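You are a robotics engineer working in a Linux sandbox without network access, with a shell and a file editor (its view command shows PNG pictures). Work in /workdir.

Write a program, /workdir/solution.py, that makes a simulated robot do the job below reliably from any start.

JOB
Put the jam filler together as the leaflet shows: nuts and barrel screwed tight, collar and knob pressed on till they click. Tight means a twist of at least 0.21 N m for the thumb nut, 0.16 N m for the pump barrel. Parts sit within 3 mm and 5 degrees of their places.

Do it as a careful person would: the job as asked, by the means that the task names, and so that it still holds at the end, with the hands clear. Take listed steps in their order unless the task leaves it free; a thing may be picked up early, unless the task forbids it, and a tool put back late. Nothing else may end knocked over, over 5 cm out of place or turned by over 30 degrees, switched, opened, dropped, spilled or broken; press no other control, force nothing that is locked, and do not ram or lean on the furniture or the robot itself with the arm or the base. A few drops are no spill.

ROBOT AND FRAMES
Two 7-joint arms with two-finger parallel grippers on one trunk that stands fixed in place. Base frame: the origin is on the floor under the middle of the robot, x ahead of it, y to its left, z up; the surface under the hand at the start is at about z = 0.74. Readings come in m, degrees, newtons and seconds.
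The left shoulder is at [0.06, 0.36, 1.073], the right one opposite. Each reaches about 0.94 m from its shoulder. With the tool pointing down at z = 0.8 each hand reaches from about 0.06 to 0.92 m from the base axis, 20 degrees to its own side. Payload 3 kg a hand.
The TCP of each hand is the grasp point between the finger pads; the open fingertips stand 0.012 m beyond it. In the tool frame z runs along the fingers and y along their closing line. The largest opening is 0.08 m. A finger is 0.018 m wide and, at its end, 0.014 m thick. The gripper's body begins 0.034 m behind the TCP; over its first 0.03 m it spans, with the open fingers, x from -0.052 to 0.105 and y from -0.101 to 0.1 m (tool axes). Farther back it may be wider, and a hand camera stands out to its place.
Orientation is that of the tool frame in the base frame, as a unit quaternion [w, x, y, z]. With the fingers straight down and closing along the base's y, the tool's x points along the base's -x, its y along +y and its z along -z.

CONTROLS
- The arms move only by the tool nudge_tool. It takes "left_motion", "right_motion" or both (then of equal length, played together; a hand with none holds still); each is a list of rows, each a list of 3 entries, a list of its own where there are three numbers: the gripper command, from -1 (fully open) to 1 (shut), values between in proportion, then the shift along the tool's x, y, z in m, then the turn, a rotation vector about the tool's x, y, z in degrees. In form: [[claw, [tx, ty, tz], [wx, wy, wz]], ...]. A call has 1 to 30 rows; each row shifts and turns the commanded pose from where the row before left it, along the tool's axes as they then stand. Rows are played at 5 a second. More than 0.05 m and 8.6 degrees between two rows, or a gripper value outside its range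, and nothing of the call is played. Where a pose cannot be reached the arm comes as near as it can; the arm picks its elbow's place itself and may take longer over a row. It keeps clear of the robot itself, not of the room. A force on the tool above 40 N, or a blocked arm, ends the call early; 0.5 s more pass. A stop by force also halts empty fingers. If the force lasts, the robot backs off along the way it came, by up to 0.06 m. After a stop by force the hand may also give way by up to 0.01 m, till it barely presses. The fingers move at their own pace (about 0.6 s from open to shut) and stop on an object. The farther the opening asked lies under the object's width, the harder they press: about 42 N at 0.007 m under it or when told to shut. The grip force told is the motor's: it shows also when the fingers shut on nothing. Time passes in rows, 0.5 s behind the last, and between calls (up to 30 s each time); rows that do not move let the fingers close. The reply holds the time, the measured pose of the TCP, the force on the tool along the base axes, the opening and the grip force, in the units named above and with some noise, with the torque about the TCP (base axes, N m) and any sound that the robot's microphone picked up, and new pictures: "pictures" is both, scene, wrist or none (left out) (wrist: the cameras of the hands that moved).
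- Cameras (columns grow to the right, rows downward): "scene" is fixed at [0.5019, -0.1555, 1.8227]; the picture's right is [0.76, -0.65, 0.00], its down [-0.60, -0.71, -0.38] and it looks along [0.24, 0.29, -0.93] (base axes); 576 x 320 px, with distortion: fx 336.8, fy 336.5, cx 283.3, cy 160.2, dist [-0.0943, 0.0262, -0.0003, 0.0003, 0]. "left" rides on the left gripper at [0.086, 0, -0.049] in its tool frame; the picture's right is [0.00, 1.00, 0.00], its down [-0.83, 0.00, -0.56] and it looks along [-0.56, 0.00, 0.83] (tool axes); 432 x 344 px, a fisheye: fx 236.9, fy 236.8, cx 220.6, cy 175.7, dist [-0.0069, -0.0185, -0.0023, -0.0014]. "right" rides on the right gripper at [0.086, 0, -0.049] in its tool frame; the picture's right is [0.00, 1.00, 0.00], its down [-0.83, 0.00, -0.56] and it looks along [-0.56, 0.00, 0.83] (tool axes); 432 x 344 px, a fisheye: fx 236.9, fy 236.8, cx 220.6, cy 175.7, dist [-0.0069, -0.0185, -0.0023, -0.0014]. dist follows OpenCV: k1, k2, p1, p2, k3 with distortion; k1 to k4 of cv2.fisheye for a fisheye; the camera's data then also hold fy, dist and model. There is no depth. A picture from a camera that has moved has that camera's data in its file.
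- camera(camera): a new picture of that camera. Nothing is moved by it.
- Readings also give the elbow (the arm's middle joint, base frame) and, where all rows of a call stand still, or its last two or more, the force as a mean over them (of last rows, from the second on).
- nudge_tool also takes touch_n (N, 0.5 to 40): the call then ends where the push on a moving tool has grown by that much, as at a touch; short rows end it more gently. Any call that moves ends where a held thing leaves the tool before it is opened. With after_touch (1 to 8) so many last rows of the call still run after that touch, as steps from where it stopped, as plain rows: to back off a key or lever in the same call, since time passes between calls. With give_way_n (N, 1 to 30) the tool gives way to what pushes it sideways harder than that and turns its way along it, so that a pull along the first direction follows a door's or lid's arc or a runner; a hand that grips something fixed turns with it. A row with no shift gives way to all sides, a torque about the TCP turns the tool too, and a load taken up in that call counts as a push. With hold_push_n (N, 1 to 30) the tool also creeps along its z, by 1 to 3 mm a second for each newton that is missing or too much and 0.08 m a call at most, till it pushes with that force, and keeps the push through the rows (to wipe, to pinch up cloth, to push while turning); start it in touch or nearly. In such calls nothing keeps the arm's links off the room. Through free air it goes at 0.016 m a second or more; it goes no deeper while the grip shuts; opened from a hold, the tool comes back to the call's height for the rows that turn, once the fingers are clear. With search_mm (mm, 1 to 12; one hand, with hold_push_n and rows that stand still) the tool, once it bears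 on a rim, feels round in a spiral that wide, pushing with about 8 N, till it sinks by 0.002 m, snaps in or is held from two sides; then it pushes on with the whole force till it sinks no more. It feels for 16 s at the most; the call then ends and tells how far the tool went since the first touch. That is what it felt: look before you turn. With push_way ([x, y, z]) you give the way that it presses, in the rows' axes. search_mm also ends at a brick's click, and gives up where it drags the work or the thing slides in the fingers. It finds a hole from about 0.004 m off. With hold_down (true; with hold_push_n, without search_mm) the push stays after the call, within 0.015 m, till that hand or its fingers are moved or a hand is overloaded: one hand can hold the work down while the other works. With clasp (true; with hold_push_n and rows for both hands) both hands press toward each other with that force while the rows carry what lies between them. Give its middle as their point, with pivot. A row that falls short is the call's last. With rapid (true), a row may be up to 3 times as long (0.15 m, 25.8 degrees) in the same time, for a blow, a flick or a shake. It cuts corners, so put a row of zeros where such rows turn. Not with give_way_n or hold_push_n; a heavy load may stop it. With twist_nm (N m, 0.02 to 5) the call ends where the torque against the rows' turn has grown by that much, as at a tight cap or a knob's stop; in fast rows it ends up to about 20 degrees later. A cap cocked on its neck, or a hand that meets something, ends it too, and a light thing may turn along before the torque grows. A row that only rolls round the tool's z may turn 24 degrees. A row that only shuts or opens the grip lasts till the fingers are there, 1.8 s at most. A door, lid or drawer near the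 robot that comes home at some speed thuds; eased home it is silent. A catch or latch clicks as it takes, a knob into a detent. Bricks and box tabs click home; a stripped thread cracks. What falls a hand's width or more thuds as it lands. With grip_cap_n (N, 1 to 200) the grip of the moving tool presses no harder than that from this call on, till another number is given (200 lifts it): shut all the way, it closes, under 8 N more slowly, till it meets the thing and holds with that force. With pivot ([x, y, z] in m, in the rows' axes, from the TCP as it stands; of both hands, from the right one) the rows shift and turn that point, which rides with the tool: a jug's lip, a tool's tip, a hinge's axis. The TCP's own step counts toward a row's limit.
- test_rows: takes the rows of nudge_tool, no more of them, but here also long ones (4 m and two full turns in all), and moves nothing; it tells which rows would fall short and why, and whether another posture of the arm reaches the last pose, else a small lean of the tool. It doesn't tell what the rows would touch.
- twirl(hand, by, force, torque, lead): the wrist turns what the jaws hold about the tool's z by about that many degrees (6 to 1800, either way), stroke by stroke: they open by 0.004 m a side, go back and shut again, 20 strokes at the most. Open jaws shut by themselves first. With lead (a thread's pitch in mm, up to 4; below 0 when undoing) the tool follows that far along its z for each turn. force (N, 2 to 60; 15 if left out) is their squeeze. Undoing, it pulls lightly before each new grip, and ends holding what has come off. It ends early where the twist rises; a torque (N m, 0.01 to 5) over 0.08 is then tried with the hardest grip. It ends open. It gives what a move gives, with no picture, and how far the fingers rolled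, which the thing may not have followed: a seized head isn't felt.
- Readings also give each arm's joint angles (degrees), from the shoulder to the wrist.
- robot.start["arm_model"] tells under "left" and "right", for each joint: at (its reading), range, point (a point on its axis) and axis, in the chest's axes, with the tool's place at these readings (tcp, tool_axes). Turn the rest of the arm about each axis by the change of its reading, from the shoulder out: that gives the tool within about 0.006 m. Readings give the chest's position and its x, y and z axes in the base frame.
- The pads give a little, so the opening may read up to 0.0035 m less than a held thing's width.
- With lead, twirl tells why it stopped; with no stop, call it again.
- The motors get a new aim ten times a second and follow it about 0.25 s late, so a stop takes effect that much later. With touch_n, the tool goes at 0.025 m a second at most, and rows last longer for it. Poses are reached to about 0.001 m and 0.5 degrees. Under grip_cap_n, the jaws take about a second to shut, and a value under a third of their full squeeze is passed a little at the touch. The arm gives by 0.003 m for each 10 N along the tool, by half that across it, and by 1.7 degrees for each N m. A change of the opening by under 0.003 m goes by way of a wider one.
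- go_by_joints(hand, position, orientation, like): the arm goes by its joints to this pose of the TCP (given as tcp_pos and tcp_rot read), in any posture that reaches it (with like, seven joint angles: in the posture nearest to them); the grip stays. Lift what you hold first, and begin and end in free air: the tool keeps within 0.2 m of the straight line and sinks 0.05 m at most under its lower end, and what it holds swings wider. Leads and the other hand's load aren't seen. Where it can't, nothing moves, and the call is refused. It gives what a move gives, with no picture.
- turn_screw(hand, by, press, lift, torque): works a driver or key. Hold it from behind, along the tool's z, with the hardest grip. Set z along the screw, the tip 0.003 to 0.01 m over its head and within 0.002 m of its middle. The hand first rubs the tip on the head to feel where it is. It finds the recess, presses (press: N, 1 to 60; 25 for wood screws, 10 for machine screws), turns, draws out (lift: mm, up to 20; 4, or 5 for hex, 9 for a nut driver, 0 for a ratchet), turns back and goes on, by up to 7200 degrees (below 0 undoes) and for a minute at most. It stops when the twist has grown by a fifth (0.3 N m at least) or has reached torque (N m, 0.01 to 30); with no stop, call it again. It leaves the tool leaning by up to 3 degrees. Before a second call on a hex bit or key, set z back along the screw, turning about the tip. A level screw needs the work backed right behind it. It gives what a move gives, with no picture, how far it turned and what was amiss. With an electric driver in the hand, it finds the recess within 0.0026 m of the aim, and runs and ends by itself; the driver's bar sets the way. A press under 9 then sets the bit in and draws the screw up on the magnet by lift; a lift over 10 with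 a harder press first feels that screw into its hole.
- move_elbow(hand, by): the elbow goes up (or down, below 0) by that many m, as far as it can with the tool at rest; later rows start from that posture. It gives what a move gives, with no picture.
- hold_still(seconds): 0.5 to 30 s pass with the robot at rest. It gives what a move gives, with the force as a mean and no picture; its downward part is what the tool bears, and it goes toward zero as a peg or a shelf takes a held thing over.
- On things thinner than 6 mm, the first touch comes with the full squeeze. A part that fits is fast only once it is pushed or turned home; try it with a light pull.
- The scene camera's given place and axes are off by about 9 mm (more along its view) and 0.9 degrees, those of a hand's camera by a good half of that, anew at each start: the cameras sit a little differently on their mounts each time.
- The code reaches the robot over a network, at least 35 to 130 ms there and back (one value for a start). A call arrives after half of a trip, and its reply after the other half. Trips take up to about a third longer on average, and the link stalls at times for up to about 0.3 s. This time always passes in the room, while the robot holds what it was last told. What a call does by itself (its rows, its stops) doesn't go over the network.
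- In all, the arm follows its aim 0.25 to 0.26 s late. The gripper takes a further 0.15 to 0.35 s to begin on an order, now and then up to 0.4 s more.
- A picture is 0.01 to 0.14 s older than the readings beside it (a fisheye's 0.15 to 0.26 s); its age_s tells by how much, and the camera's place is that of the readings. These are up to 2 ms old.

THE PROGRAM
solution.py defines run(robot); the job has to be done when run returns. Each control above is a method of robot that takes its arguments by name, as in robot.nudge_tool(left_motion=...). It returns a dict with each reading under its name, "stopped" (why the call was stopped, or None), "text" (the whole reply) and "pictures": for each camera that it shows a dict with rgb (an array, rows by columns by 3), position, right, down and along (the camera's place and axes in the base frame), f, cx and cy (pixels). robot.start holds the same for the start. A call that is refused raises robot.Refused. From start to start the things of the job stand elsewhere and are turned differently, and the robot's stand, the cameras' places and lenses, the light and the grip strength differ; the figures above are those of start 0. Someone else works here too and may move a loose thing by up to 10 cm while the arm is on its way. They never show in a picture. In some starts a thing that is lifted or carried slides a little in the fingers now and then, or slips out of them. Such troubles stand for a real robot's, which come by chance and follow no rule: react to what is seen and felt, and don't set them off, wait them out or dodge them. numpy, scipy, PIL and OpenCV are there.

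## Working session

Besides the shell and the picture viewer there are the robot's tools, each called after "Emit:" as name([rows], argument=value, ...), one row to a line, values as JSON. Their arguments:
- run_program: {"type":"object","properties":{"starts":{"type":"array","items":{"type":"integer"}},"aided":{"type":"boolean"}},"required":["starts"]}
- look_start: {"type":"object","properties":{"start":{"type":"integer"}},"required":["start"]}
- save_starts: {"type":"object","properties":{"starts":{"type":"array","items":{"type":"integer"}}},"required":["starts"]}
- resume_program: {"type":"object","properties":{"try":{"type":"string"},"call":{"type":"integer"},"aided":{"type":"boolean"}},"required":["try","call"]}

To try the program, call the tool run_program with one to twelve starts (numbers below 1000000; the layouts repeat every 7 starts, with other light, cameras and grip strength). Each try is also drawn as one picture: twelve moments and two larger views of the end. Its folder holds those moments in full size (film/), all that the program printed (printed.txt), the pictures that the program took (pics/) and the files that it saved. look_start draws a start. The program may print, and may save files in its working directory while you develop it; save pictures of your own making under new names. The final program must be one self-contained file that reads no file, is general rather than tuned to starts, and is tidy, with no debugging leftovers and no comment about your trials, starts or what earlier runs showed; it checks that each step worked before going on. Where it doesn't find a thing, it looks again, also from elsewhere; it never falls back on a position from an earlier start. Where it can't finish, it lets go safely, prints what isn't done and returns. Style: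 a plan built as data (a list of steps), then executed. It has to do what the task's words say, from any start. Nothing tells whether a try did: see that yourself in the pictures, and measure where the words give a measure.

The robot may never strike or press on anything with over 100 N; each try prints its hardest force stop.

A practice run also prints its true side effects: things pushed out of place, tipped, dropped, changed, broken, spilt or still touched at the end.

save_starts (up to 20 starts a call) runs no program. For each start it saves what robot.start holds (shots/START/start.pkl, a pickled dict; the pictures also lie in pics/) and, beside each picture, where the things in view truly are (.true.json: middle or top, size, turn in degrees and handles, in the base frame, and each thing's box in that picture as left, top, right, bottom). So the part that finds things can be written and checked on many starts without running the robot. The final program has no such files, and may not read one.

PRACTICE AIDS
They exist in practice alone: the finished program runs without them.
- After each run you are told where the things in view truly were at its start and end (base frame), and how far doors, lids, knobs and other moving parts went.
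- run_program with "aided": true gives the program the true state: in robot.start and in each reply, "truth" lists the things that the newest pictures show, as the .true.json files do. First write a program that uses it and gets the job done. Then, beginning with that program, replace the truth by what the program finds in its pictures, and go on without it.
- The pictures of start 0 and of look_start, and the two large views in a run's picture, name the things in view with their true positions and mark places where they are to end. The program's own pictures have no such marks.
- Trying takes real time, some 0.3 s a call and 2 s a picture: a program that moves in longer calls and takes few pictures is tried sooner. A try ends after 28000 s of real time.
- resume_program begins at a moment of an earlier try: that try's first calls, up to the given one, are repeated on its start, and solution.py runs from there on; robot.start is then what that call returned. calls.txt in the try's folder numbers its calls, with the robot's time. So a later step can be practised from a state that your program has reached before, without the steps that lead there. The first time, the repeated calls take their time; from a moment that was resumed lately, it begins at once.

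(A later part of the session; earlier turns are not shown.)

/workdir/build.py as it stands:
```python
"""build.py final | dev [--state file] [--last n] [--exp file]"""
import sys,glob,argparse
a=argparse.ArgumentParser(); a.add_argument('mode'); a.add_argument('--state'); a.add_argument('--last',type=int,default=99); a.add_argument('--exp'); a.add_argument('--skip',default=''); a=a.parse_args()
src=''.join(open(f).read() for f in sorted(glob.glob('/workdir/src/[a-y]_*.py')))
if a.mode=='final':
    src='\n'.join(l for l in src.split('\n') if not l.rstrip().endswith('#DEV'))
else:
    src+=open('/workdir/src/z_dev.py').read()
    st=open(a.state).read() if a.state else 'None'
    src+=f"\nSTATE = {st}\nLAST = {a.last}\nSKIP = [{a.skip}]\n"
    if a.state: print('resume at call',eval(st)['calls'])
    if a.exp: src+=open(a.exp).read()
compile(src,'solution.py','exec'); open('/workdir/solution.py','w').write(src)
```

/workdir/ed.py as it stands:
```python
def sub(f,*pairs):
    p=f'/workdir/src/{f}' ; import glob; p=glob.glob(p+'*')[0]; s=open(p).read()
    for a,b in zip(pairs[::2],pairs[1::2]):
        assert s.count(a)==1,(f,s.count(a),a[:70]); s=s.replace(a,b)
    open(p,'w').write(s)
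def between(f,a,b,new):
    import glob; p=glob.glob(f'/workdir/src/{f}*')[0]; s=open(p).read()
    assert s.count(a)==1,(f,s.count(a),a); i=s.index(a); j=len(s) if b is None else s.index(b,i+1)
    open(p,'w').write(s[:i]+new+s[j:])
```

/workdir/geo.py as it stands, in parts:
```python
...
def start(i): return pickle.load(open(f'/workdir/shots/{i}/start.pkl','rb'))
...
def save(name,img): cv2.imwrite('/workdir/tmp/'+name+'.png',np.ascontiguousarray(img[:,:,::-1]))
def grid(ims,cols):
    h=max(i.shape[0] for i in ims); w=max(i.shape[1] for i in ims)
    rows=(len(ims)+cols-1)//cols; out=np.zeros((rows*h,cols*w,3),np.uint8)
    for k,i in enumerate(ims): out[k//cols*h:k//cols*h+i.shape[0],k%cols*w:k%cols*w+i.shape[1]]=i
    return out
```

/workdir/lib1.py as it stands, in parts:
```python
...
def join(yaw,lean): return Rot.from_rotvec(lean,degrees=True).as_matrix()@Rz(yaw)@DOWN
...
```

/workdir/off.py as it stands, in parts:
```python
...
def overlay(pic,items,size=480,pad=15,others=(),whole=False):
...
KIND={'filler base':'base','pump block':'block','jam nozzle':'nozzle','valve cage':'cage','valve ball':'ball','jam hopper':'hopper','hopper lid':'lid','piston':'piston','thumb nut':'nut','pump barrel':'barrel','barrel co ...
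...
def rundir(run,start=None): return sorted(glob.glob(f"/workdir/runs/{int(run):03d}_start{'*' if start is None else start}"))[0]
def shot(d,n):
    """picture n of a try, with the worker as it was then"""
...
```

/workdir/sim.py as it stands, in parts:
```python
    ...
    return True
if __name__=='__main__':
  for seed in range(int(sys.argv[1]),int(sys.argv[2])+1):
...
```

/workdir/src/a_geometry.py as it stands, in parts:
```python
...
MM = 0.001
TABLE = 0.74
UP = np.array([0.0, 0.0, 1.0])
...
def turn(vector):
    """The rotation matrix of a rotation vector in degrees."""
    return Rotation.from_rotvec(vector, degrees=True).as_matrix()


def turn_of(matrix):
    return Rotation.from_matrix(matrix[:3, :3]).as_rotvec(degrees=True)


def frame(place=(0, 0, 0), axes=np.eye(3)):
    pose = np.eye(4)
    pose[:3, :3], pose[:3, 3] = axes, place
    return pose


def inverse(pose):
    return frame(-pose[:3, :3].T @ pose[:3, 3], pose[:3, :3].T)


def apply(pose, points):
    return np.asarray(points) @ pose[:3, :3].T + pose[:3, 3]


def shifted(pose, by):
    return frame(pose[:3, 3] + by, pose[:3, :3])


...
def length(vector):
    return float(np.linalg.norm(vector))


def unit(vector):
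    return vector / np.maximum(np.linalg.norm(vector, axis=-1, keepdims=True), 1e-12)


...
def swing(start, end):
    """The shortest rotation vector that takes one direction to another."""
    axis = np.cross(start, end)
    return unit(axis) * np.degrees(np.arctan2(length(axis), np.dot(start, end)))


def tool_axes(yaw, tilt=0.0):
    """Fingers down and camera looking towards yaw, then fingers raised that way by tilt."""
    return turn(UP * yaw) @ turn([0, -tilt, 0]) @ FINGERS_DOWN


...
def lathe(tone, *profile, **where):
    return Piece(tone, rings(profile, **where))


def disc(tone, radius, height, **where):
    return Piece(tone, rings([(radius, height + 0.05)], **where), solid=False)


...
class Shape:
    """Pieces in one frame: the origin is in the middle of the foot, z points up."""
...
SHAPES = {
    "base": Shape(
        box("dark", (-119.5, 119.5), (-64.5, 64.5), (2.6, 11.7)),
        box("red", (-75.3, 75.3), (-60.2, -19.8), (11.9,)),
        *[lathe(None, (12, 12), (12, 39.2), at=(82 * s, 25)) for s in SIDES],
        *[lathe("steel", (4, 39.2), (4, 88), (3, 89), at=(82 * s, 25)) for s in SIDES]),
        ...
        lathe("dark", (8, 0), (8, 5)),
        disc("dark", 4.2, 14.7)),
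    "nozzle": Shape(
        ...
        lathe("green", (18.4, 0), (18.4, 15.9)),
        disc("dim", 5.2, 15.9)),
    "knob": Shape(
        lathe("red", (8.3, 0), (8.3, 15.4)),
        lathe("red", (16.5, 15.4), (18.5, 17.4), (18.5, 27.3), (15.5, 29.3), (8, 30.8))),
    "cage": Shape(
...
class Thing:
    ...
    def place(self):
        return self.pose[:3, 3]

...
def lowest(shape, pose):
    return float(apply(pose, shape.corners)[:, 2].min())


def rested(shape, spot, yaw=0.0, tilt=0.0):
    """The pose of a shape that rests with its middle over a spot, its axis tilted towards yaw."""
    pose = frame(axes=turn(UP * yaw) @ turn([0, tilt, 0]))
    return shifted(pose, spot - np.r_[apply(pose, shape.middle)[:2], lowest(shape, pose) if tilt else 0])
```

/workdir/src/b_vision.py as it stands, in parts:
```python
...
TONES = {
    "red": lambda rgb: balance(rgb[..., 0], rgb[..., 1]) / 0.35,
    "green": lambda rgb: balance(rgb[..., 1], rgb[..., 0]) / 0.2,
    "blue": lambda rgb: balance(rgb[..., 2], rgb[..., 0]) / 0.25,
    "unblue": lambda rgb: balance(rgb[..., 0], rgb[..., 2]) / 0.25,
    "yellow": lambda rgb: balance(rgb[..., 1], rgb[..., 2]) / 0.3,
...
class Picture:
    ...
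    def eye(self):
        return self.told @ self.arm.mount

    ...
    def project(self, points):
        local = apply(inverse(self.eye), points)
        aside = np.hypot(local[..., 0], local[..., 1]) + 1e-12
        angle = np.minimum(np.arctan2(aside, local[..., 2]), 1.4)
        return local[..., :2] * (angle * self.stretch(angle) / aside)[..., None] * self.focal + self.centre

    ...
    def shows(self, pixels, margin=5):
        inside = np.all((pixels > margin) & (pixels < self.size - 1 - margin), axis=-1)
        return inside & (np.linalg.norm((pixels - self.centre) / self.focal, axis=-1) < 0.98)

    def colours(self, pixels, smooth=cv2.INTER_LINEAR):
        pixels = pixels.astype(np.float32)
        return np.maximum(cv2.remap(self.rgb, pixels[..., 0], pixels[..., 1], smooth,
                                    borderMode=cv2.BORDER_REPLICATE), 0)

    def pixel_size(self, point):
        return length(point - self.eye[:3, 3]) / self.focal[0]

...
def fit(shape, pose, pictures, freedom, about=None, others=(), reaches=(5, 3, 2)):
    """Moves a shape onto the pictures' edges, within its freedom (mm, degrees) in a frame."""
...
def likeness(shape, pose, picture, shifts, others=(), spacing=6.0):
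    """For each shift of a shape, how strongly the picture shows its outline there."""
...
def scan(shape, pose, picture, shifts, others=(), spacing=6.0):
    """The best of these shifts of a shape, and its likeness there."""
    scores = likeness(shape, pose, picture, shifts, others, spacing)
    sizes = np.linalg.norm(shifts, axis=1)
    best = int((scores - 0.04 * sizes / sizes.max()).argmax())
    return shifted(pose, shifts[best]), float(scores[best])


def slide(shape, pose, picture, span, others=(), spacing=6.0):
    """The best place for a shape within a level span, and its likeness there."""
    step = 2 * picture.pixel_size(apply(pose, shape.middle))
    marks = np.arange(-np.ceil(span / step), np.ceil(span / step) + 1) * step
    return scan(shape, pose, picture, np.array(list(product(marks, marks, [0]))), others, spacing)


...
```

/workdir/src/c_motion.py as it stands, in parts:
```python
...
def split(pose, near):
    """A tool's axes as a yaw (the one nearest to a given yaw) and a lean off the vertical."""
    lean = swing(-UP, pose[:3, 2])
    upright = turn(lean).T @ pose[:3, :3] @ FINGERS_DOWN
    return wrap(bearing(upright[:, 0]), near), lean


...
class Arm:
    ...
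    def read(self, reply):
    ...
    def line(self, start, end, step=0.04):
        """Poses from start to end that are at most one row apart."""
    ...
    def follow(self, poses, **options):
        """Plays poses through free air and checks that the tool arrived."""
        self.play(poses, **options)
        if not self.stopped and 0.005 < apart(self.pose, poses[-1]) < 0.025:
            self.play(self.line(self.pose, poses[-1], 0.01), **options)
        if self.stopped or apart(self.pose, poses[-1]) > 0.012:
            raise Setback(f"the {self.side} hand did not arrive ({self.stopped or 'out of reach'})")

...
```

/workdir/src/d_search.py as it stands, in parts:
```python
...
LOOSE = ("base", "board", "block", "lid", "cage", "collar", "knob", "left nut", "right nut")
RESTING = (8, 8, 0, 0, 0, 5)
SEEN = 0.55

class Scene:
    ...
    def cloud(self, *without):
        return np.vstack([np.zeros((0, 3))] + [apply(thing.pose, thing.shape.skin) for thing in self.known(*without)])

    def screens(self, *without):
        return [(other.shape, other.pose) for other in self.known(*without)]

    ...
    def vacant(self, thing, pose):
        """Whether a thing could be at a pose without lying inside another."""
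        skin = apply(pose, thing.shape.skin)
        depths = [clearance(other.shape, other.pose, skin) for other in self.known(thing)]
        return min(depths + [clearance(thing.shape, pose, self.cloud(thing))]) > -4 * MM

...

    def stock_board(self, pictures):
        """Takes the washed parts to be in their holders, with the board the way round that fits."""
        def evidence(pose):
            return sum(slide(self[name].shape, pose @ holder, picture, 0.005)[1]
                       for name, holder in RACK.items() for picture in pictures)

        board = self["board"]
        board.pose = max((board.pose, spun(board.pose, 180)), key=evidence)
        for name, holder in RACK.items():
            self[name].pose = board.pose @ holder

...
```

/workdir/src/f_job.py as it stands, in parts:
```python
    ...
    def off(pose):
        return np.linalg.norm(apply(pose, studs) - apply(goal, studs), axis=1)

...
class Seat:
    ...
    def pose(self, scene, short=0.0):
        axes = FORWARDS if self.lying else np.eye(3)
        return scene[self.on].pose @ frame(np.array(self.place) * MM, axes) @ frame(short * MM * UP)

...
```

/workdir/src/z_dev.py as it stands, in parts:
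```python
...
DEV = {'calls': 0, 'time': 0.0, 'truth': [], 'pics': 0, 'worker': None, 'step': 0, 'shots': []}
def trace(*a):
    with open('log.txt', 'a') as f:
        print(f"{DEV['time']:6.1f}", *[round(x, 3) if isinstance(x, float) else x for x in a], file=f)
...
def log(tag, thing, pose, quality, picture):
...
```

View /workdir/tmp/a.png

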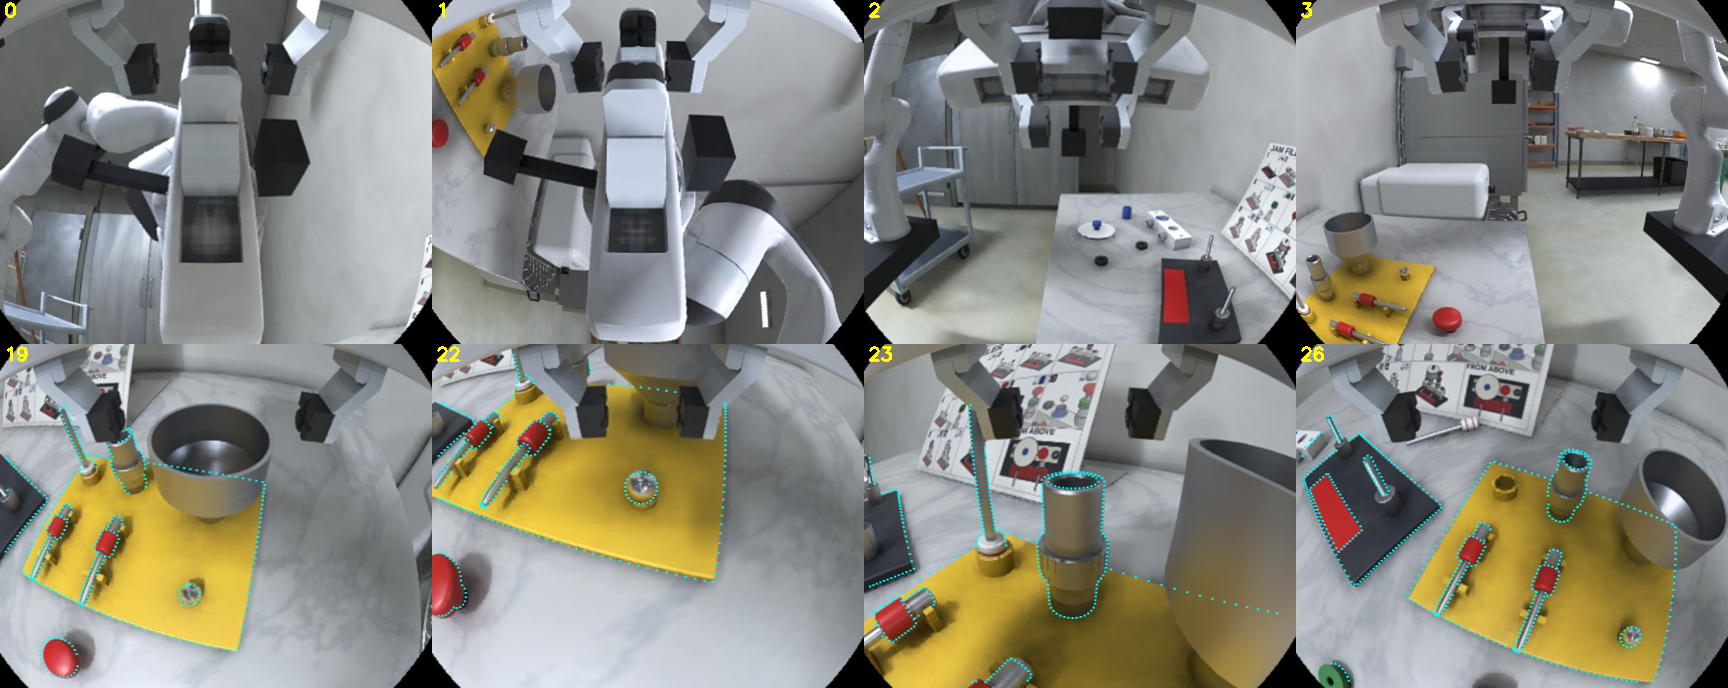

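```bash
cd /workdir && cat > exp/rows.py <<'EOF'

def experiment(w):
    P = np.array([0.62, 0, 1.02])
    for arm in w.arms: arm.follow(arm.line(arm.pose, arm.rest))
    n = 0
    for arm in w.arms:
        for lean in (30, 45, 67, 90):
            out = []
            for yaw in range(-270, 271, 30):
                y = yaw * arm.outward
                poses = [frame(arm.pose[:3, 3] + s * (P - arm.pose[:3, 3]), turn([-lean * s * arm.outward, 0, 0]) @ tool_axes(y * s)) for s in np.arange(1, 29) / 28]
                steps = [inverse(b) @ a for b, a in zip([arm.pose] + poses, poses)]
                r = arm.robot.test_rows(**{arm.side + '_motion': [[-1, s[:3, 3].tolist(), turn_of(s).tolist()] for s in steps]})
                trace(arm.side, lean, yaw, {k: v for k, v in r.items() if k not in ('pictures',)} if n < 1 or yaw == 0 and n < 12 else (r['stopped'], r['text'][:200])); n += 1
EOF
python3 build.py dev --exp exp/rows.py; grep -h "calibrated" runs/021*/log.txt; grep -h -A1 "SETBACK" runs/019*/log.txt runs/020*/log.txt runs/01[678]*/log.txt | grep SETBACK | cut -c8-100 | sort | uniq -c | sort -rn | head -40
```

```text
  87.1 calibrated left 0.943 [ 9.7542 -0.3027 -4.9466] [-0.298  -0.221   0.3632]
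 148.1 calibrated right 0.947 [-2.7417 -3.5665  4.3584] [-0.3705  0.1558 -0.2062]
  87.1 calibrated left 0.956 [-3.7339 -1.1186 -0.8979] [-0.5013 -0.0653  0.2925]
 148.1 calibrated right 0.95 [-0.0438 -0.418   1.2196] [-0.5374 -0.2779 -0.2729]
  92.7 calibrated left 0.955 [-0.4201 -1.5858 -6.4075] [-0.399  -0.1343  0.3935]
 153.2 calibrated right 0.951 [ 1.8169 -2.4515 -0.2506] [-0.5342  0.6426 -0.6103]
  85.6 calibrated left 0.953 [ -0.148    0.4367 -10.2465] [-0.628  -0.626   0.2544]
 145.3 calibrated right 0.93 [ 4.1734 -3.318   5.9904] [-0.1743  0.0896 -0.1787]
  85.6 calibrated left 0.951 [-1.7991  1.7939  5.7923] [0.0766 0.3416 0.0361]
 145.6 calibrated right 0.933 [ 8.5212 -1.2114  3.875 ] [-0.0357 -0.0734 -0.3389]
     22 SETBACK the left nut does not get tight
     20 SETBACK no hand can take the ball to its place
      8 SETBACK the collar is not where it was
      6 SETBACK the cage cannot be brought to its place as it is held
      6 SETBACK the base is not where it was
      4 SETBACK the left nut is not where it was
      4 SETBACK the left hand did not arrive (out of reach)
      4 SETBACK the block is out of reach
      4 SETBACK the base is nowhere to be seen
      3 SETBACK the hopper is nowhere to be seen
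      3 SETBACK no hand can take the right nut to its place
      2 SETBACK the piston does not go in
      2 SETBACK no hand can take the block to its place
      1 SETBACK the right nut is not in its seat
      1 SETBACK the right hand did not arrive (stopped in row 7 (right hand): the held thing left the
      1 SETBACK the right hand did not arrive (out of reach)
      1 SETBACK the piston is 9 mm short of its place
      1 SETBACK the left nozzle is 4 mm short of its place
      1 SETBACK the left nozzle does not go in
      1 SETBACK the left hand did not arrive (stopped in row 8 (left hand): the held thing left the t
      1 SETBACK the left hand did not arrive (stopped in row 13 (left hand): the held thing left the 
      1 SETBACK the left hand did not arrive (stopped in row 11 (left hand): the held thing left the 
      1 SETBACK the fingers met something on their way to the collar
```

Emit:
run_program(starts=[1], aided=true)

```text
start 1: the program ran to its end; ended at 18 s after 154 calls; force stops 0; side effects: none; picture: runs/022_start1/film.png
truly, at the start (base frame, m): filler base middle [0.757, 0.166, 0.784], turned -62.0 degrees; pump block middle [0.87, 0.479, 0.756], turned -108.0 degrees; jam nozzle middle [0.747, -0.043, 0.762], turned -87.0 degrees; jam nozzle middle [0.75, -0.113, 0.762], turned -87.0 degrees; valve cage middle [0.775, 0.49, 0.758], turned -79.0 degrees; valve ball middle [0.747, -0.203, 0.759], turned -87.0 degrees; jam hopper middle [0.842, -0.194, 0.796], turned -87.0 degrees; hopper lid middle [0.672, 0.452, 0.757], turned -77.0 degrees; piston middle [0.85, -0.033, 0.802], turned -87.0 degrees; thumb nut middle [0.7, 0.338, 0.747], turned -94.0 degrees; thumb nut middle [0.877, 0.343, 0.747],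 turned -88.0 degrees; pump barrel middle [0.853, -0.098, 0.783], turned -87.0 degrees; barrel collar middle [0.586, 0.006, 0.748], turned -89.0 degrees; pump knob middle [0.64, -0.087, 0.755], turned -95.0 degrees
truly, at the end (base frame, m): filler base middle [0.757, 0.166, 0.784], turned -62.0 degrees; pump block middle [0.87, 0.479, 0.756], turned -108.0 degrees; jam nozzle middle [0.747, -0.043, 0.762], turned -87.0 degrees; jam nozzle middle [0.75, -0.113, 0.762], turned -87.0 degrees; valve cage middle [0.775, 0.49, 0.758], turned -79.0 degrees; valve ball middle [0.747, -0.203, 0.759], turned -87.0 degrees; jam hopper middle [0.842, -0.194, 0.796], turned -87.0 degrees; hopper lid middle [0.672, 0.452, 0.757], turned -77.0 degrees; piston middle [0.85, -0.033, 0.802], turned -87.0 degrees; thumb nut middle [0.7, 0.338, 0.747], turned -94.0 degrees; thumb nut middle [0.877, 0.343, 0.747], turned -88.0 degrees; pump barrel middle [0.853, -0.098, 0.783], turned -87.0 degrees; barrel collar middle [0.586, 0.006, 0.748], turned -89.0 degrees; pump knob middle [0.64, -0.087, 0.755], turned -95.0 degrees
stop
step 0 time 5.1 pics 0 real 84
```

```bash
cd /workdir && sed -n 3,4p runs/022_start1/log.txt | cut -c1-900; python3 - <<'EOF'
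import re,collections
txt=open('/workdir/runs/022_start1/log.txt').read()
M=collections.defaultdict(list); kinds=collections.Counter()
for l in txt.split('\n'):
    m=re.match(r'\s*[\d.]+ (left|right) (\d+) (-?\d+) (.*)',l)
    if m:
        kinds[re.sub(r'[\d.]+','N',m[4])[:200]]+=1
        M[m[1],m[2]].append((m[3],m[4]))
for k,v in kinds.most_common(8): print(v,k)
for k,v in M.items(): print(k,' '.join(y+('-' if 'short' in t or 'not' in t else '+') for y,t in v))
EOF
grep -h -B3 -A3 "LOST" runs/019*/log.txt runs/020*/log.txt | grep -E "LOST|SETBACK" | cut -c1-150 | awk '{k=$2$3$4$5} k!=p{print} {p=k}' | head -30
```

```text
   5.1 left 30 -270 {'stopped': None, 'text': 'every row is in reach', 'every row is in reach': '', 'truth': [{'name': 'filler base', 'centre': [0.757, 0.166, 0.784], 'size': [0.24, 0.13, 0.089], 'yaw': -62.0, 'tilt': 0, 'foot_top_z': [0.74, 0.829]}, {'name': 'pump block', 'centre': [0.87, 0.479, 0.756], 'size': [0.19, 0.066, 0.032], 'yaw': -108.0, 'tilt': 0, 'foot_top_z': [0.74, 0.772]}, {'name': 'jam nozzle', 'centre': [0.747, -0.043, 0.762], 'size': [0.019, 0.019, 0.092], 'yaw': -87.0, 'tilt': 90, 'foot_top_z': [0.752, 0.771]}, {'name': 'jam nozzle', 'centre': [0.75, -0.113, 0.762], 'size': [0.019, 0.019, 0.092], 'yaw': -87.0, 'tilt': 90, 'foot_top_z': [0.752, 0.771]}, {'name': 'valve cage', 'centre': [0.775, 0.49, 0.758], 'size': [0.028, 0.028, 0.037], 'yaw': -79.0, 'tilt': 0, 'foot_top_z': [0.74, 0.777]}, {'name': 'valve ball', 'centre': [0.747, -0.203, 0.759], 'size': [0.018, 0.018
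   5.1 left 30 -240 (None, 'every row is in reach')
108 (None, 'every row is in reach')
3 (None, 'right hand would fall short: row N, N, N, N, N, N (row N: joint N at its end (N is at the shoulder); short by N m and N degrees; another posture of the arm reaches the last pose)')
3 (None, 'right hand would fall short: row N, N, N, N, N, N, N, N, N, N, N, N (row N: joint N at its end (N is at the shoulder); short by N m and N degrees; another posture of the arm reaches')
2 {'stopped': None, 'text': 'every row is in reach', 'every row is in reach': '', 'truth': [{'name': 'filler base', 'centre': [N, N, N], 'size': [N, N, N], 'yaw': -N, 'tilt': N, 'foot_top_z': [N, N]}, {
2 (None, 'left hand would fall short: row N, N, N, N, N, N (row N: joint N at its end (N is at the shoulder); short by N m and N degrees; another posture of the arm reaches the last pose)')
2 (None, 'left hand would fall short: row N, N, N, N, N, N, N, N, N (row N: joint N at its end (N is at the shoulder); short by N m and N degrees; another posture of the arm reaches the last pos')
2 (None, 'left hand would fall short: row N, N, N, N, N, N, N, N, N, N, N (row N: joint N at its end (N is at the shoulder); short by N m and N degrees; another posture of the arm reaches the ')
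2 (None, 'left hand would fall short: row N, N, N, N, N, N, N, N, N, N, N, N (row N: joint N at its end (N is at the shoulder); short by N m and N degrees; another posture of the arm reaches')
('left', '30') -270+ -240+ -210+ -180+ -150+ -120+ -90+ -60+ -30+ 0+ 30+ 60+ 90+ 120+ 150- 180- 210- 240- 270-
('left', '45') -270+ -240+ -210+ -180+ -150+ -120+ -90+ -60+ -30+ 0+ 30+ 60+ 90+ 120+ 150- 180- 210- 240- 270-
('left', '67') -270- -240+ -210+ -180+ -150+ -120+ -90+ -60+ -30+ 0+ 30+ 60+ 90+ 120+ 150+ 180- 210- 240- 270-
('left', '90') -270- -240- -210+ -180+ -150+ -120+ -90+ -60+ -30+ 0+ 30+ 60+ 90+ 120+ 150+ 180- 210- 240- 270-
('right', '30') -270+ -240+ -210+ -180+ -150+ -120+ -90+ -60+ -30+ 0+ 30+ 60+ 90+ 120+ 150- 180- 210- 240- 270-
('right', '45') -270+ -240+ -210+ -180+ -150+ -120+ -90+ -60+ -30+ 0+ 30+ 60+ 90+ 120+ 150- 180- 210- 240- 270-
('right', '67') -270- -240+ -210+ -180+ -150+ -120+ -90+ -60+ -30+ 0+ 30+ 60+ 90+ 120+ 150+ 180- 210- 240- 270-
('right', '90') -270- -240- -210+ -180+ -150+ -120+ -90+ -60+ -30+ 0+ 30+ 60+ 90+ 120+ 150+ 180- 210- 240- 270-
1955.0 LOST [([0.842, -0.164, 0.796], -92.0, 0)]
1986.5 SETBACK the hopper is nowhere to be seen
1994.1 LOST [([0.842, -0.164, 0.796], -92.0, 0)]
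2024.4 SETBACK the hopper is nowhere to be seen
2031.8 LOST [([0.842, -0.164, 0.796], -92.0, 0)]
2062.6 SETBACK the hopper is nowhere to be seen
 298.0 LOST [([0.822, 0.386, 0.756], -94.0, 0)]
 690.7 LOST [([0.651, 0.305, 0.747], -111.0, 0), ([0.663, 0.254, 0.819], -134.0, 0)]
 706.6 SETBACK no hand can take the right nut to its place
 154.0 LOST [([0.611, 0.09, 0.748], -74.0, 0)]
 280.7 LOST [([0.7, 0.338, 0.747], -94.0, 0), ([0.854, 0.295, 0.747], 80.0, 180)]
 301.9 SETBACK the base is not where it was
 308.5 LOST [([0.677, 0.167, 0.784], -66.0, 0)]
 339.4 SETBACK the base is nowhere to be seen
 351.7 LOST [([0.677, 0.167, 0.784], -66.0, 0)]
 383.8 SETBACK the base is nowhere to be seen
 263.5 LOST [([0.679, 0.174, 0.784], -73.0, 0)]
 295.3 SETBACK the base is nowhere to be seen
 307.4 LOST [([0.679, 0.174, 0.784], -73.0, 0)]
 338.5 SETBACK the base is nowhere to be seen
 153.4 LOST [([0.611, 0.09, 0.748], -74.0, 0)]
1224.2 LOST [([0.654, -0.028, 0.748], -91.0, 0)]
 267.0 LOST [([0.611, 0.348, 0.747], -105.0, 0), ([0.801, 0.27, 0.747], -91.0, 0)]
 241.4 LOST [([0.847, 0.445, 0.756], -104.0, 0)]
 245.5 SETBACK no hand can take the block to its place
 233.9 LOST [([0.804, 0.265, 0.747], -77.0, 0), ([0.642, 0.338, 0.747], -87.0, 0)]
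```

```bash
cd /workdir && cat > h1.py <<'EOF'
from off import *
import re
def drops(run=21):
    out=[]
    for d in sorted(glob.glob(f'/workdir/runs/{run:03d}_start*')):
        for l in open(d+'/log.txt'):
            m=re.match(r'\s*[\d.]+ DROP (.*?) (\d+) \[(.*?)\]',l)
            if m: out.append((d,m[1],int(m[2]),np.array(m[3].split(),float)))
    return out
if __name__=='__main__':
    ims=[]
    for d,name,n,near in drops():
        p=shot(d,n+1); kind=name.split()[-1]
        T=[t for t in p.truth if KIND.get(t['name'])==kind and (t['tilt']>5 or t['centre'][2]>0.755 and kind=='nut')]
        for t in T[-1:]:
            for k in (0,1):
                p=shot(d,n+k); c=p.project(np.array(t['centre'])); h=max(25,0.7*max(t['size'])/p.pixel_size(np.array(t['centre'])))
                s=200/2/h; M=np.array([[-s,0,100+s*c[0]],[0,-s,100+s*c[1]]]); im=cv2.warpAffine(p.raw,M,(200,200),flags=cv2.INTER_CUBIC)
                cv2.putText(im,f"{d[-1]} {n+k} t{t['tilt']}",(2,14),0,0.45,(255,255,0),1); ims.append(im)
    save('a',grid(ims,8))
EOF
python3 h1.py
```

```text
(no output)
```

View /workdir/tmp/a.png

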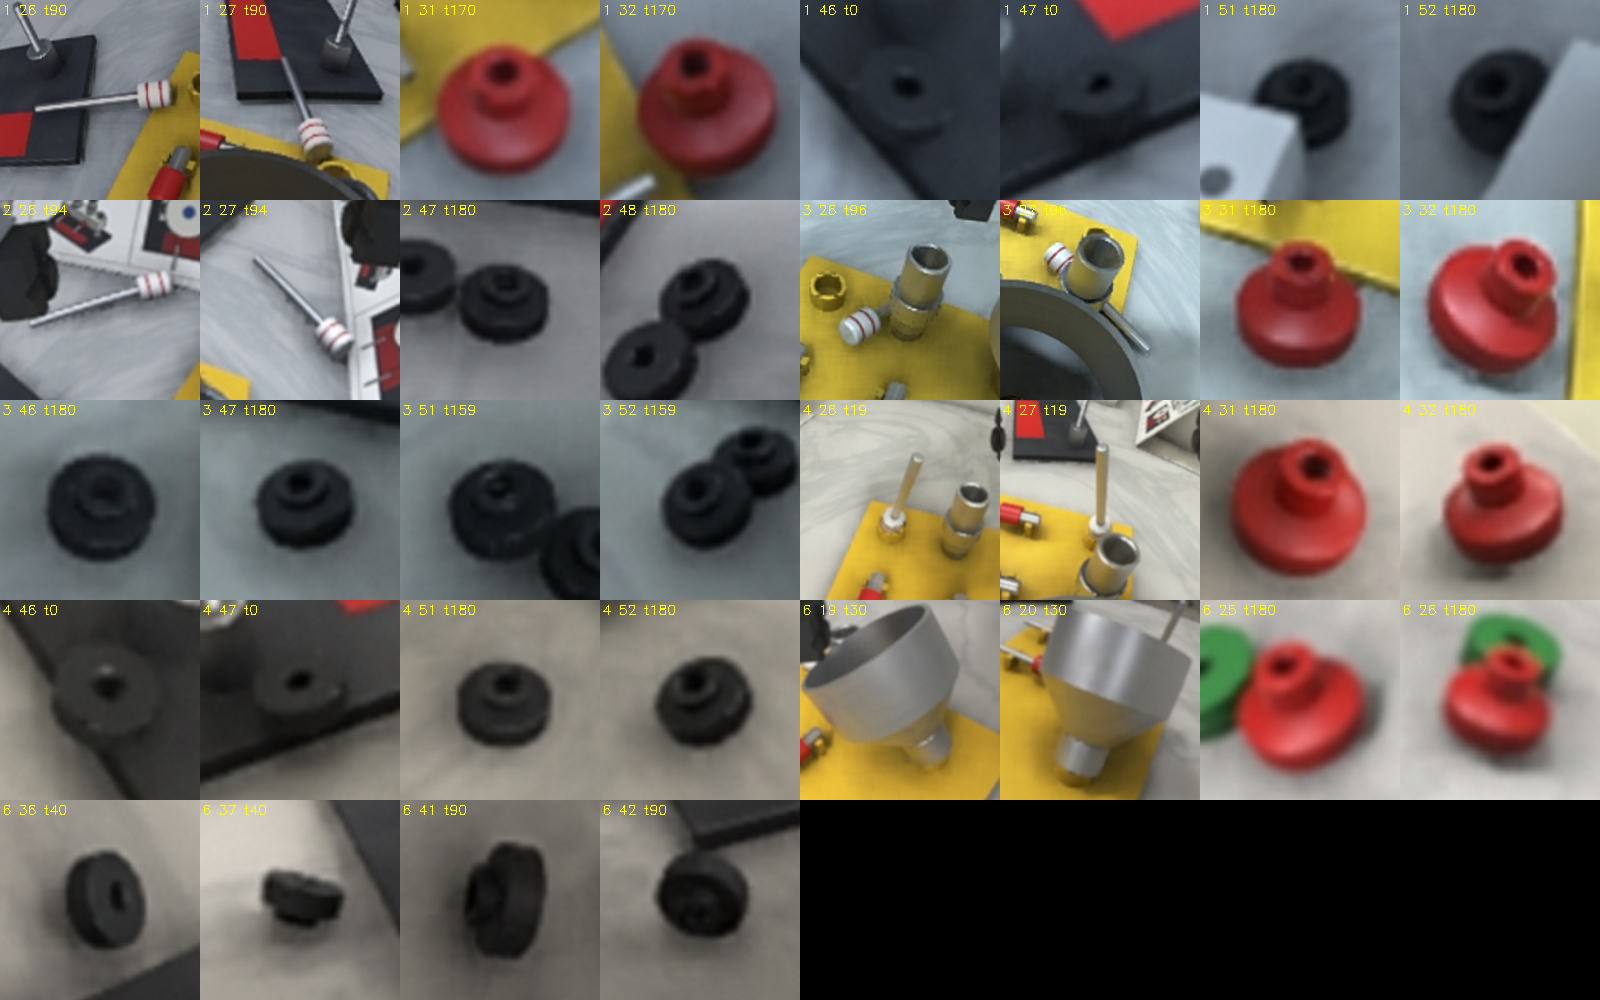

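```bash
cd /workdir && cp -r src tmp/src_021 && python3 - <<'EOF'
from ed import *
sub('a_','''        disc("dark", 4.2, 14.7)),''','''        *[disc("dark", 4.2, z) for z in (0, 14.7)]),''',
'''        disc("dim", 5.2, 15.9)),''','''        disc("dim", 14.2, 0),
        disc("dim", 5.2, 15.9)),''',
'''(15.5, 29.3), (8, 30.8))),''','''(15.5, 29.3), (8, 30.8)),
        disc("dim", 4.2, 0)),''',
'''def rested(shape, spot, yaw=0.0, tilt=0.0):
    """The pose of a shape that rests with its middle over a spot, its axis tilted towards yaw."""
    pose = frame(axes=turn(UP * yaw) @ turn([0, tilt, 0]))
    return shifted(pose, spot - np.r_[apply(pose, shape.middle)[:2], lowest(shape, pose) if tilt else 0])
''','''def tilt_of(pose):
    return length(swing(UP, pose[:3, 2]))


def attitude(yaw, tilt):
    """The axes of a thing whose top is tilted towards yaw."""
    return turn(UP * yaw) @ turn([0, tilt, 0])


def rested(shape, spot, yaw=0.0, tilt=0.0):
    """The pose of a shape that rests with its middle over a spot."""
    pose = frame(axes=attitude(yaw, tilt))
    return shifted(pose, spot - np.r_[apply(pose, shape.middle)[:2], lowest(shape, pose) if tilt else 0])
''')
sub('d_','''RESTING = (8, 8, 0, 0, 0, 5)
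''','''RESTS = {"nut": (0, 42, 90, 180), "nozzle": (94,), "barrel": (0, 90, 180), "piston": (0, 20, 94), "ball": (0,),
         "collar": (0, 90, 180), "knob": (0, 60, 180), "cage": (0, 90, 180), "lid": (0, 150, 180),
         "hopper": (0, 30, 63, 90, 180)}
RESTING, TUMBLED = (8, 8, 0, 0, 0, 5), (8, 8, 8, 8, 8, 8)
''',
'''    def stock_board(self''','''    def guesses(self, thing, picture, around):
        """The likeliest poses of a thing that may have tumbled, from a sweep of the counter round a place."""
        shape, cell = thing.shape, 0.06
        attitudes = [(yaw, tilt) for tilt in RESTS[thing.kind] for yaw in np.linspace(
            0, 360, int(shape.radius * np.sin(np.radians(tilt)) / (1.5 * MM)) + 1, endpoint=False)]
        taken = self.cloud(thing)
        taken = cKDTree(taken[taken[:, 2] > TABLE + 0.013, :2])
        found = []
        for x, y in product(np.arange(-3, 4) * cell, repeat=2):
            spot = around + (x, y, 0)
            if not (self.front < spot[0] < self.front + 0.46 and picture.shows(picture.project(spot), -20)):
                continue
            shifts = level_shifts(cell / 2, 2 * picture.pixel_size(spot))
            shifts = shifts[taken.query((spot + shifts)[:, :2])[0] > 2 * MM]
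            for yaw, tilt in attitudes if len(shifts) else ():
                found.append(scan(shape, rested(shape, spot, yaw, tilt), picture, shifts, (), 8))
        return [pose for pose, _ in sorted(found, key=lambda guess: -guess[1])]

    def hunt(self, thing, pictures, around):
        """The best pose in any attitude, and its quality, for a thing seen in several pictures of a place."""
        shape, others = thing.shape, self.screens(thing)
        starts = []
        for picture in pictures:
            tried = []
            for pose in self.guesses(thing, picture, around):
                middle = apply(pose, shape.middle)
                if sum(length(middle - other) < 0.02 for other in tried) < 5:
                    tried.append(middle)
                    ray = picture.eye[:3, 3] - middle
                    lifts = np.outer(np.arange(-2, 46) * MM, ray / ray[2])
                    scores = sum(likeness(shape, pose, view, lifts, others) for view in pictures)
                    starts.append((scores.max(), shifted(pose, lifts[scores.argmax()])))
                if len(tried) == 40:
                    break
        best = 0.0, None
        for _, pose in sorted(starts, key=lambda start: -start[0])[:20]:
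            pose, quality = fit(shape, pose, pictures, TUMBLED, frame(apply(pose, shape.middle)), others, (6, 4, 3, 2))
            log("hunt", thing, pose, quality, picture)  #DEV
            if quality > best[0] and lowest(shape, pose) > TABLE - 3 * MM and self.vacant(thing, pose):
                best = quality, pose
        return best

    def stock_board(self''')
sub('b_','''def slide(shape, pose, picture, span, others=(), spacing=6.0):
    """The best place for a shape within a level span, and its likeness there."""
    step = 2 * picture.pixel_size(apply(pose, shape.middle))
    marks = np.arange(-np.ceil(span / step), np.ceil(span / step) + 1) * step
    return scan(shape, pose, picture, np.array(list(product(marks, marks, [0]))), others, spacing)
''','''def level_shifts(span, step):
    marks = np.arange(-np.ceil(span / step), np.ceil(span / step) + 1) * step
    return np.array(list(product(marks, marks, [0])))


def slide(shape, pose, picture, span, others=(), spacing=6.0):
    """The best place for a shape within a level span, and its likeness there."""
    shifts = level_shifts(span, 2 * picture.pixel_size(apply(pose, shape.middle)))
    return scan(shape, pose, picture, shifts, others, spacing)
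''')
EOF
cat > h2.py <<'EOF'
import os; os.environ['OMP_NUM_THREADS']=os.environ['OPENBLAS_NUM_THREADS']='1'
from h1 import *
import off
cv2.setNumThreads(1)
def one(a):
    d,name,n,near=a
    P=[shot(d,n+k) for k in range(3)]; W=P[-1].W; t=W.scene[name]; t0=time.time()
    T=[x for p in P for x in p.truth]
    # earlier dropped things: put in as known where they truly are, if upright
    for o in W.scene.things.values():
        if not o.known and o is not t:
            c=[x for x in T if KIND.get(x['name'])==o.kind and x['tilt']<3]
            if c and o.kind!='nut': o.pose=shifted(frame(),np.array(c[0]['centre'])-o.shape.middle)
    L=[]; off.log=lambda tag,th,pose,q,pic:L.append((q,pose))
    q,pose=W.scene.hunt(t,P,near)
    if pose is None: return f'{d[-1]} {name} {n} none'
    mid=apply(pose,t.shape.middle); c=min([x for x in T if KIND.get(x['name'])==t.kind],key=lambda x:length(x['centre']-mid))
    alt=max([qq for qq,pp in L if length(apply(pp,t.shape.middle)-mid)>0.015]+[0]); alt2=max([qq for qq,pp in L if length(apply(pp,t.shape.middle)-mid)<0.015 and pp[:3,2]@pose[:3,2]<0.8]+[0])
    return f"{d[-1]} {name} {n} q {q:.2f} elsewhere {alt:.2f} otherway {alt2:.2f} err {((mid-c['centre'])*1e3).round(1)} tilt {tilt_of(pose):.0f}/{c['tilt']} {time.time()-t0:.0f}s"
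if __name__=='__main__':
    from multiprocessing import Pool
    D=[x for x in drops(int(sys.argv[1])) if len(sys.argv)<3 or re.search(sys.argv[2],f'{x[0][-1]} {x[1]}')]
    for r in Pool(2).imap(one,D): print(r,flush=True)
EOF
timeout 570 python3 h2.py 21
```

```text
1 hopper 19 q 0.92 elsewhere 0.54 otherway 0.00 err [-1.1  0.5 -0.2] tilt 0/0 399s
1 piston 26 q 0.76 elsewhere 0.80 otherway 0.79 err [-4.  -0.7 -1. ] tilt 90/90 107s
1 knob 31 q 0.99 elsewhere 0.66 otherway 0.93 err [-1.1 -0.3  0.8] tilt 169/170 28s
1 collar 36 q 0.99 elsewhere 0.53 otherway 0.62 err [-0.1  0.   0. ] tilt 2/0 24s
1 cage 41 q 0.94 elsewhere 0.53 otherway 0.91 err [-0.7  0.2  0.2] tilt 179/0 31s
1 left nut 46 q 0.52 elsewhere 0.98 otherway 0.43 err [-0.5  1.   0.4] tilt 178/0 47s
1 right nut 51 q 0.93 elsewhere 0.63 otherway 0.89 err [-0.3 -0.2  0.7] tilt 178/180 48s
1 lid 56 q 1.00 elsewhere 0.70 otherway 0.00 err [-0.7  0.3 -0.2] tilt 0/0 42s
```

```bash
cd /workdir && python3 - <<'EOF'
from h1 import *
ims=[]
for s,n in((1,26),(2,26)):
    d=rundir(21,s); P=[shot(d,n+k) for k in range(3)]
    t=[x for x in P[0].truth if x['name']=='piston'][0]; sh=SHAPES['piston']; best=[]
    for yaw in range(0,360,4):
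        pose=frame(axes=attitude(yaw,t['tilt'])); pose=shifted(pose,t['centre']-apply(pose,sh.middle))
        best.append((sum(likeness(sh,pose,p,np.zeros((1,3)))[0] for p in P),pose))
    pose=max(best,key=first)[1]; pose,q=fit(sh,pose,P,TUMBLED,None,(),(4,3,2)); print(q,apply(pose,sh.middle)-t['centre'])
    head=Shape(lathe('steel',(9.8,0),(9.8,24)))
    for p in P: ims.append(overlay(p,[(head,pose)],300,8))
    for p in P[:2]:
        z=np.arange(-3,30.); e=p.eye[:3,3]-pose[:3,3]; a=pose[:3,2]; r=unit(e-(e@a)*a)
        c=p.colours(p.project(pose[:3,3]+r*0.0098+np.outer(z*MM,a))[None])[0]; print(dict(zip(z.astype(int).tolist(),(TONES['red'](c)*10).astype(int).tolist())))
save('a',grid(ims,6))
EOF
```

```text
0.638137936592102 [ 0.0018  0.0015 -0.0014]
{-3: 3, -2: 2, -1: 2, 0: 1, 1: 0, 2: 0, 3: 0, 4: 0, 5: 1, 6: 2, 7: 3, 8: 3, 9: 2, 10: 1, 11: 0, 12: 0, 13: 0, 14: 0, 15: 1, 16: 2, 17: 3, 18: 3, 19: 2, 20: 1, 21: 0, 22: 0, 23: 0, 24: 0, 25: 0, 26: 0, 27: 0, 28: 0, 29: 0}
{-3: 2, -2: 2, -1: 1, 0: 1, 1: 1, 2: 0, 3: 0, 4: 0, 5: 0, 6: 1, 7: 1, 8: 2, 9: 3, 10: 4, 11: 3, 12: 2, 13: 1, 14: 1, 15: 1, 16: 1, 17: 1, 18: 2, 19: 3, 20: 3, 21: 3, 22: 2, 23: 1, 24: 1, 25: 0, 26: 0, 27: 0, 28: 0, 29: 0}
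0.6351920366287231 [ 0.0014  0.0028 -0.0011]
{-3: 0, -2: 0, -1: 0, 0: 0, 1: 0, 2: 0, 3: 0, 4: 1, 5: 1, 6: 2, 7: 2, 8: 1, 9: 1, 10: 0, 11: 0, 12: 0, 13: 0, 14: 1, 15: 1, 16: 2, 17: 2, 18: 1, 19: 0, 20: 0, 21: 0, 22: 0, 23: 0, 24: 0, 25: 0, 26: 0, 27: 0, 28: 0, 29: 0}
{-3: 0, -2: 0, -1: 0, 0: 0, 1: 0, 2: 0, 3: 0, 4: 0, 5: 1, 6: 1, 7: 1, 8: 1, 9: 0, 10: 0, 11: 0, 12: 0, 13: 0, 14: 0, 15: 1, 16: 1, 17: 1, 18: 1, 19: 1, 20: 0, 21: 0, 22: 0, 23: 0, 24: 0, 25: 0, 26: 0, 27: 0, 28: 0, 29: 0}
```

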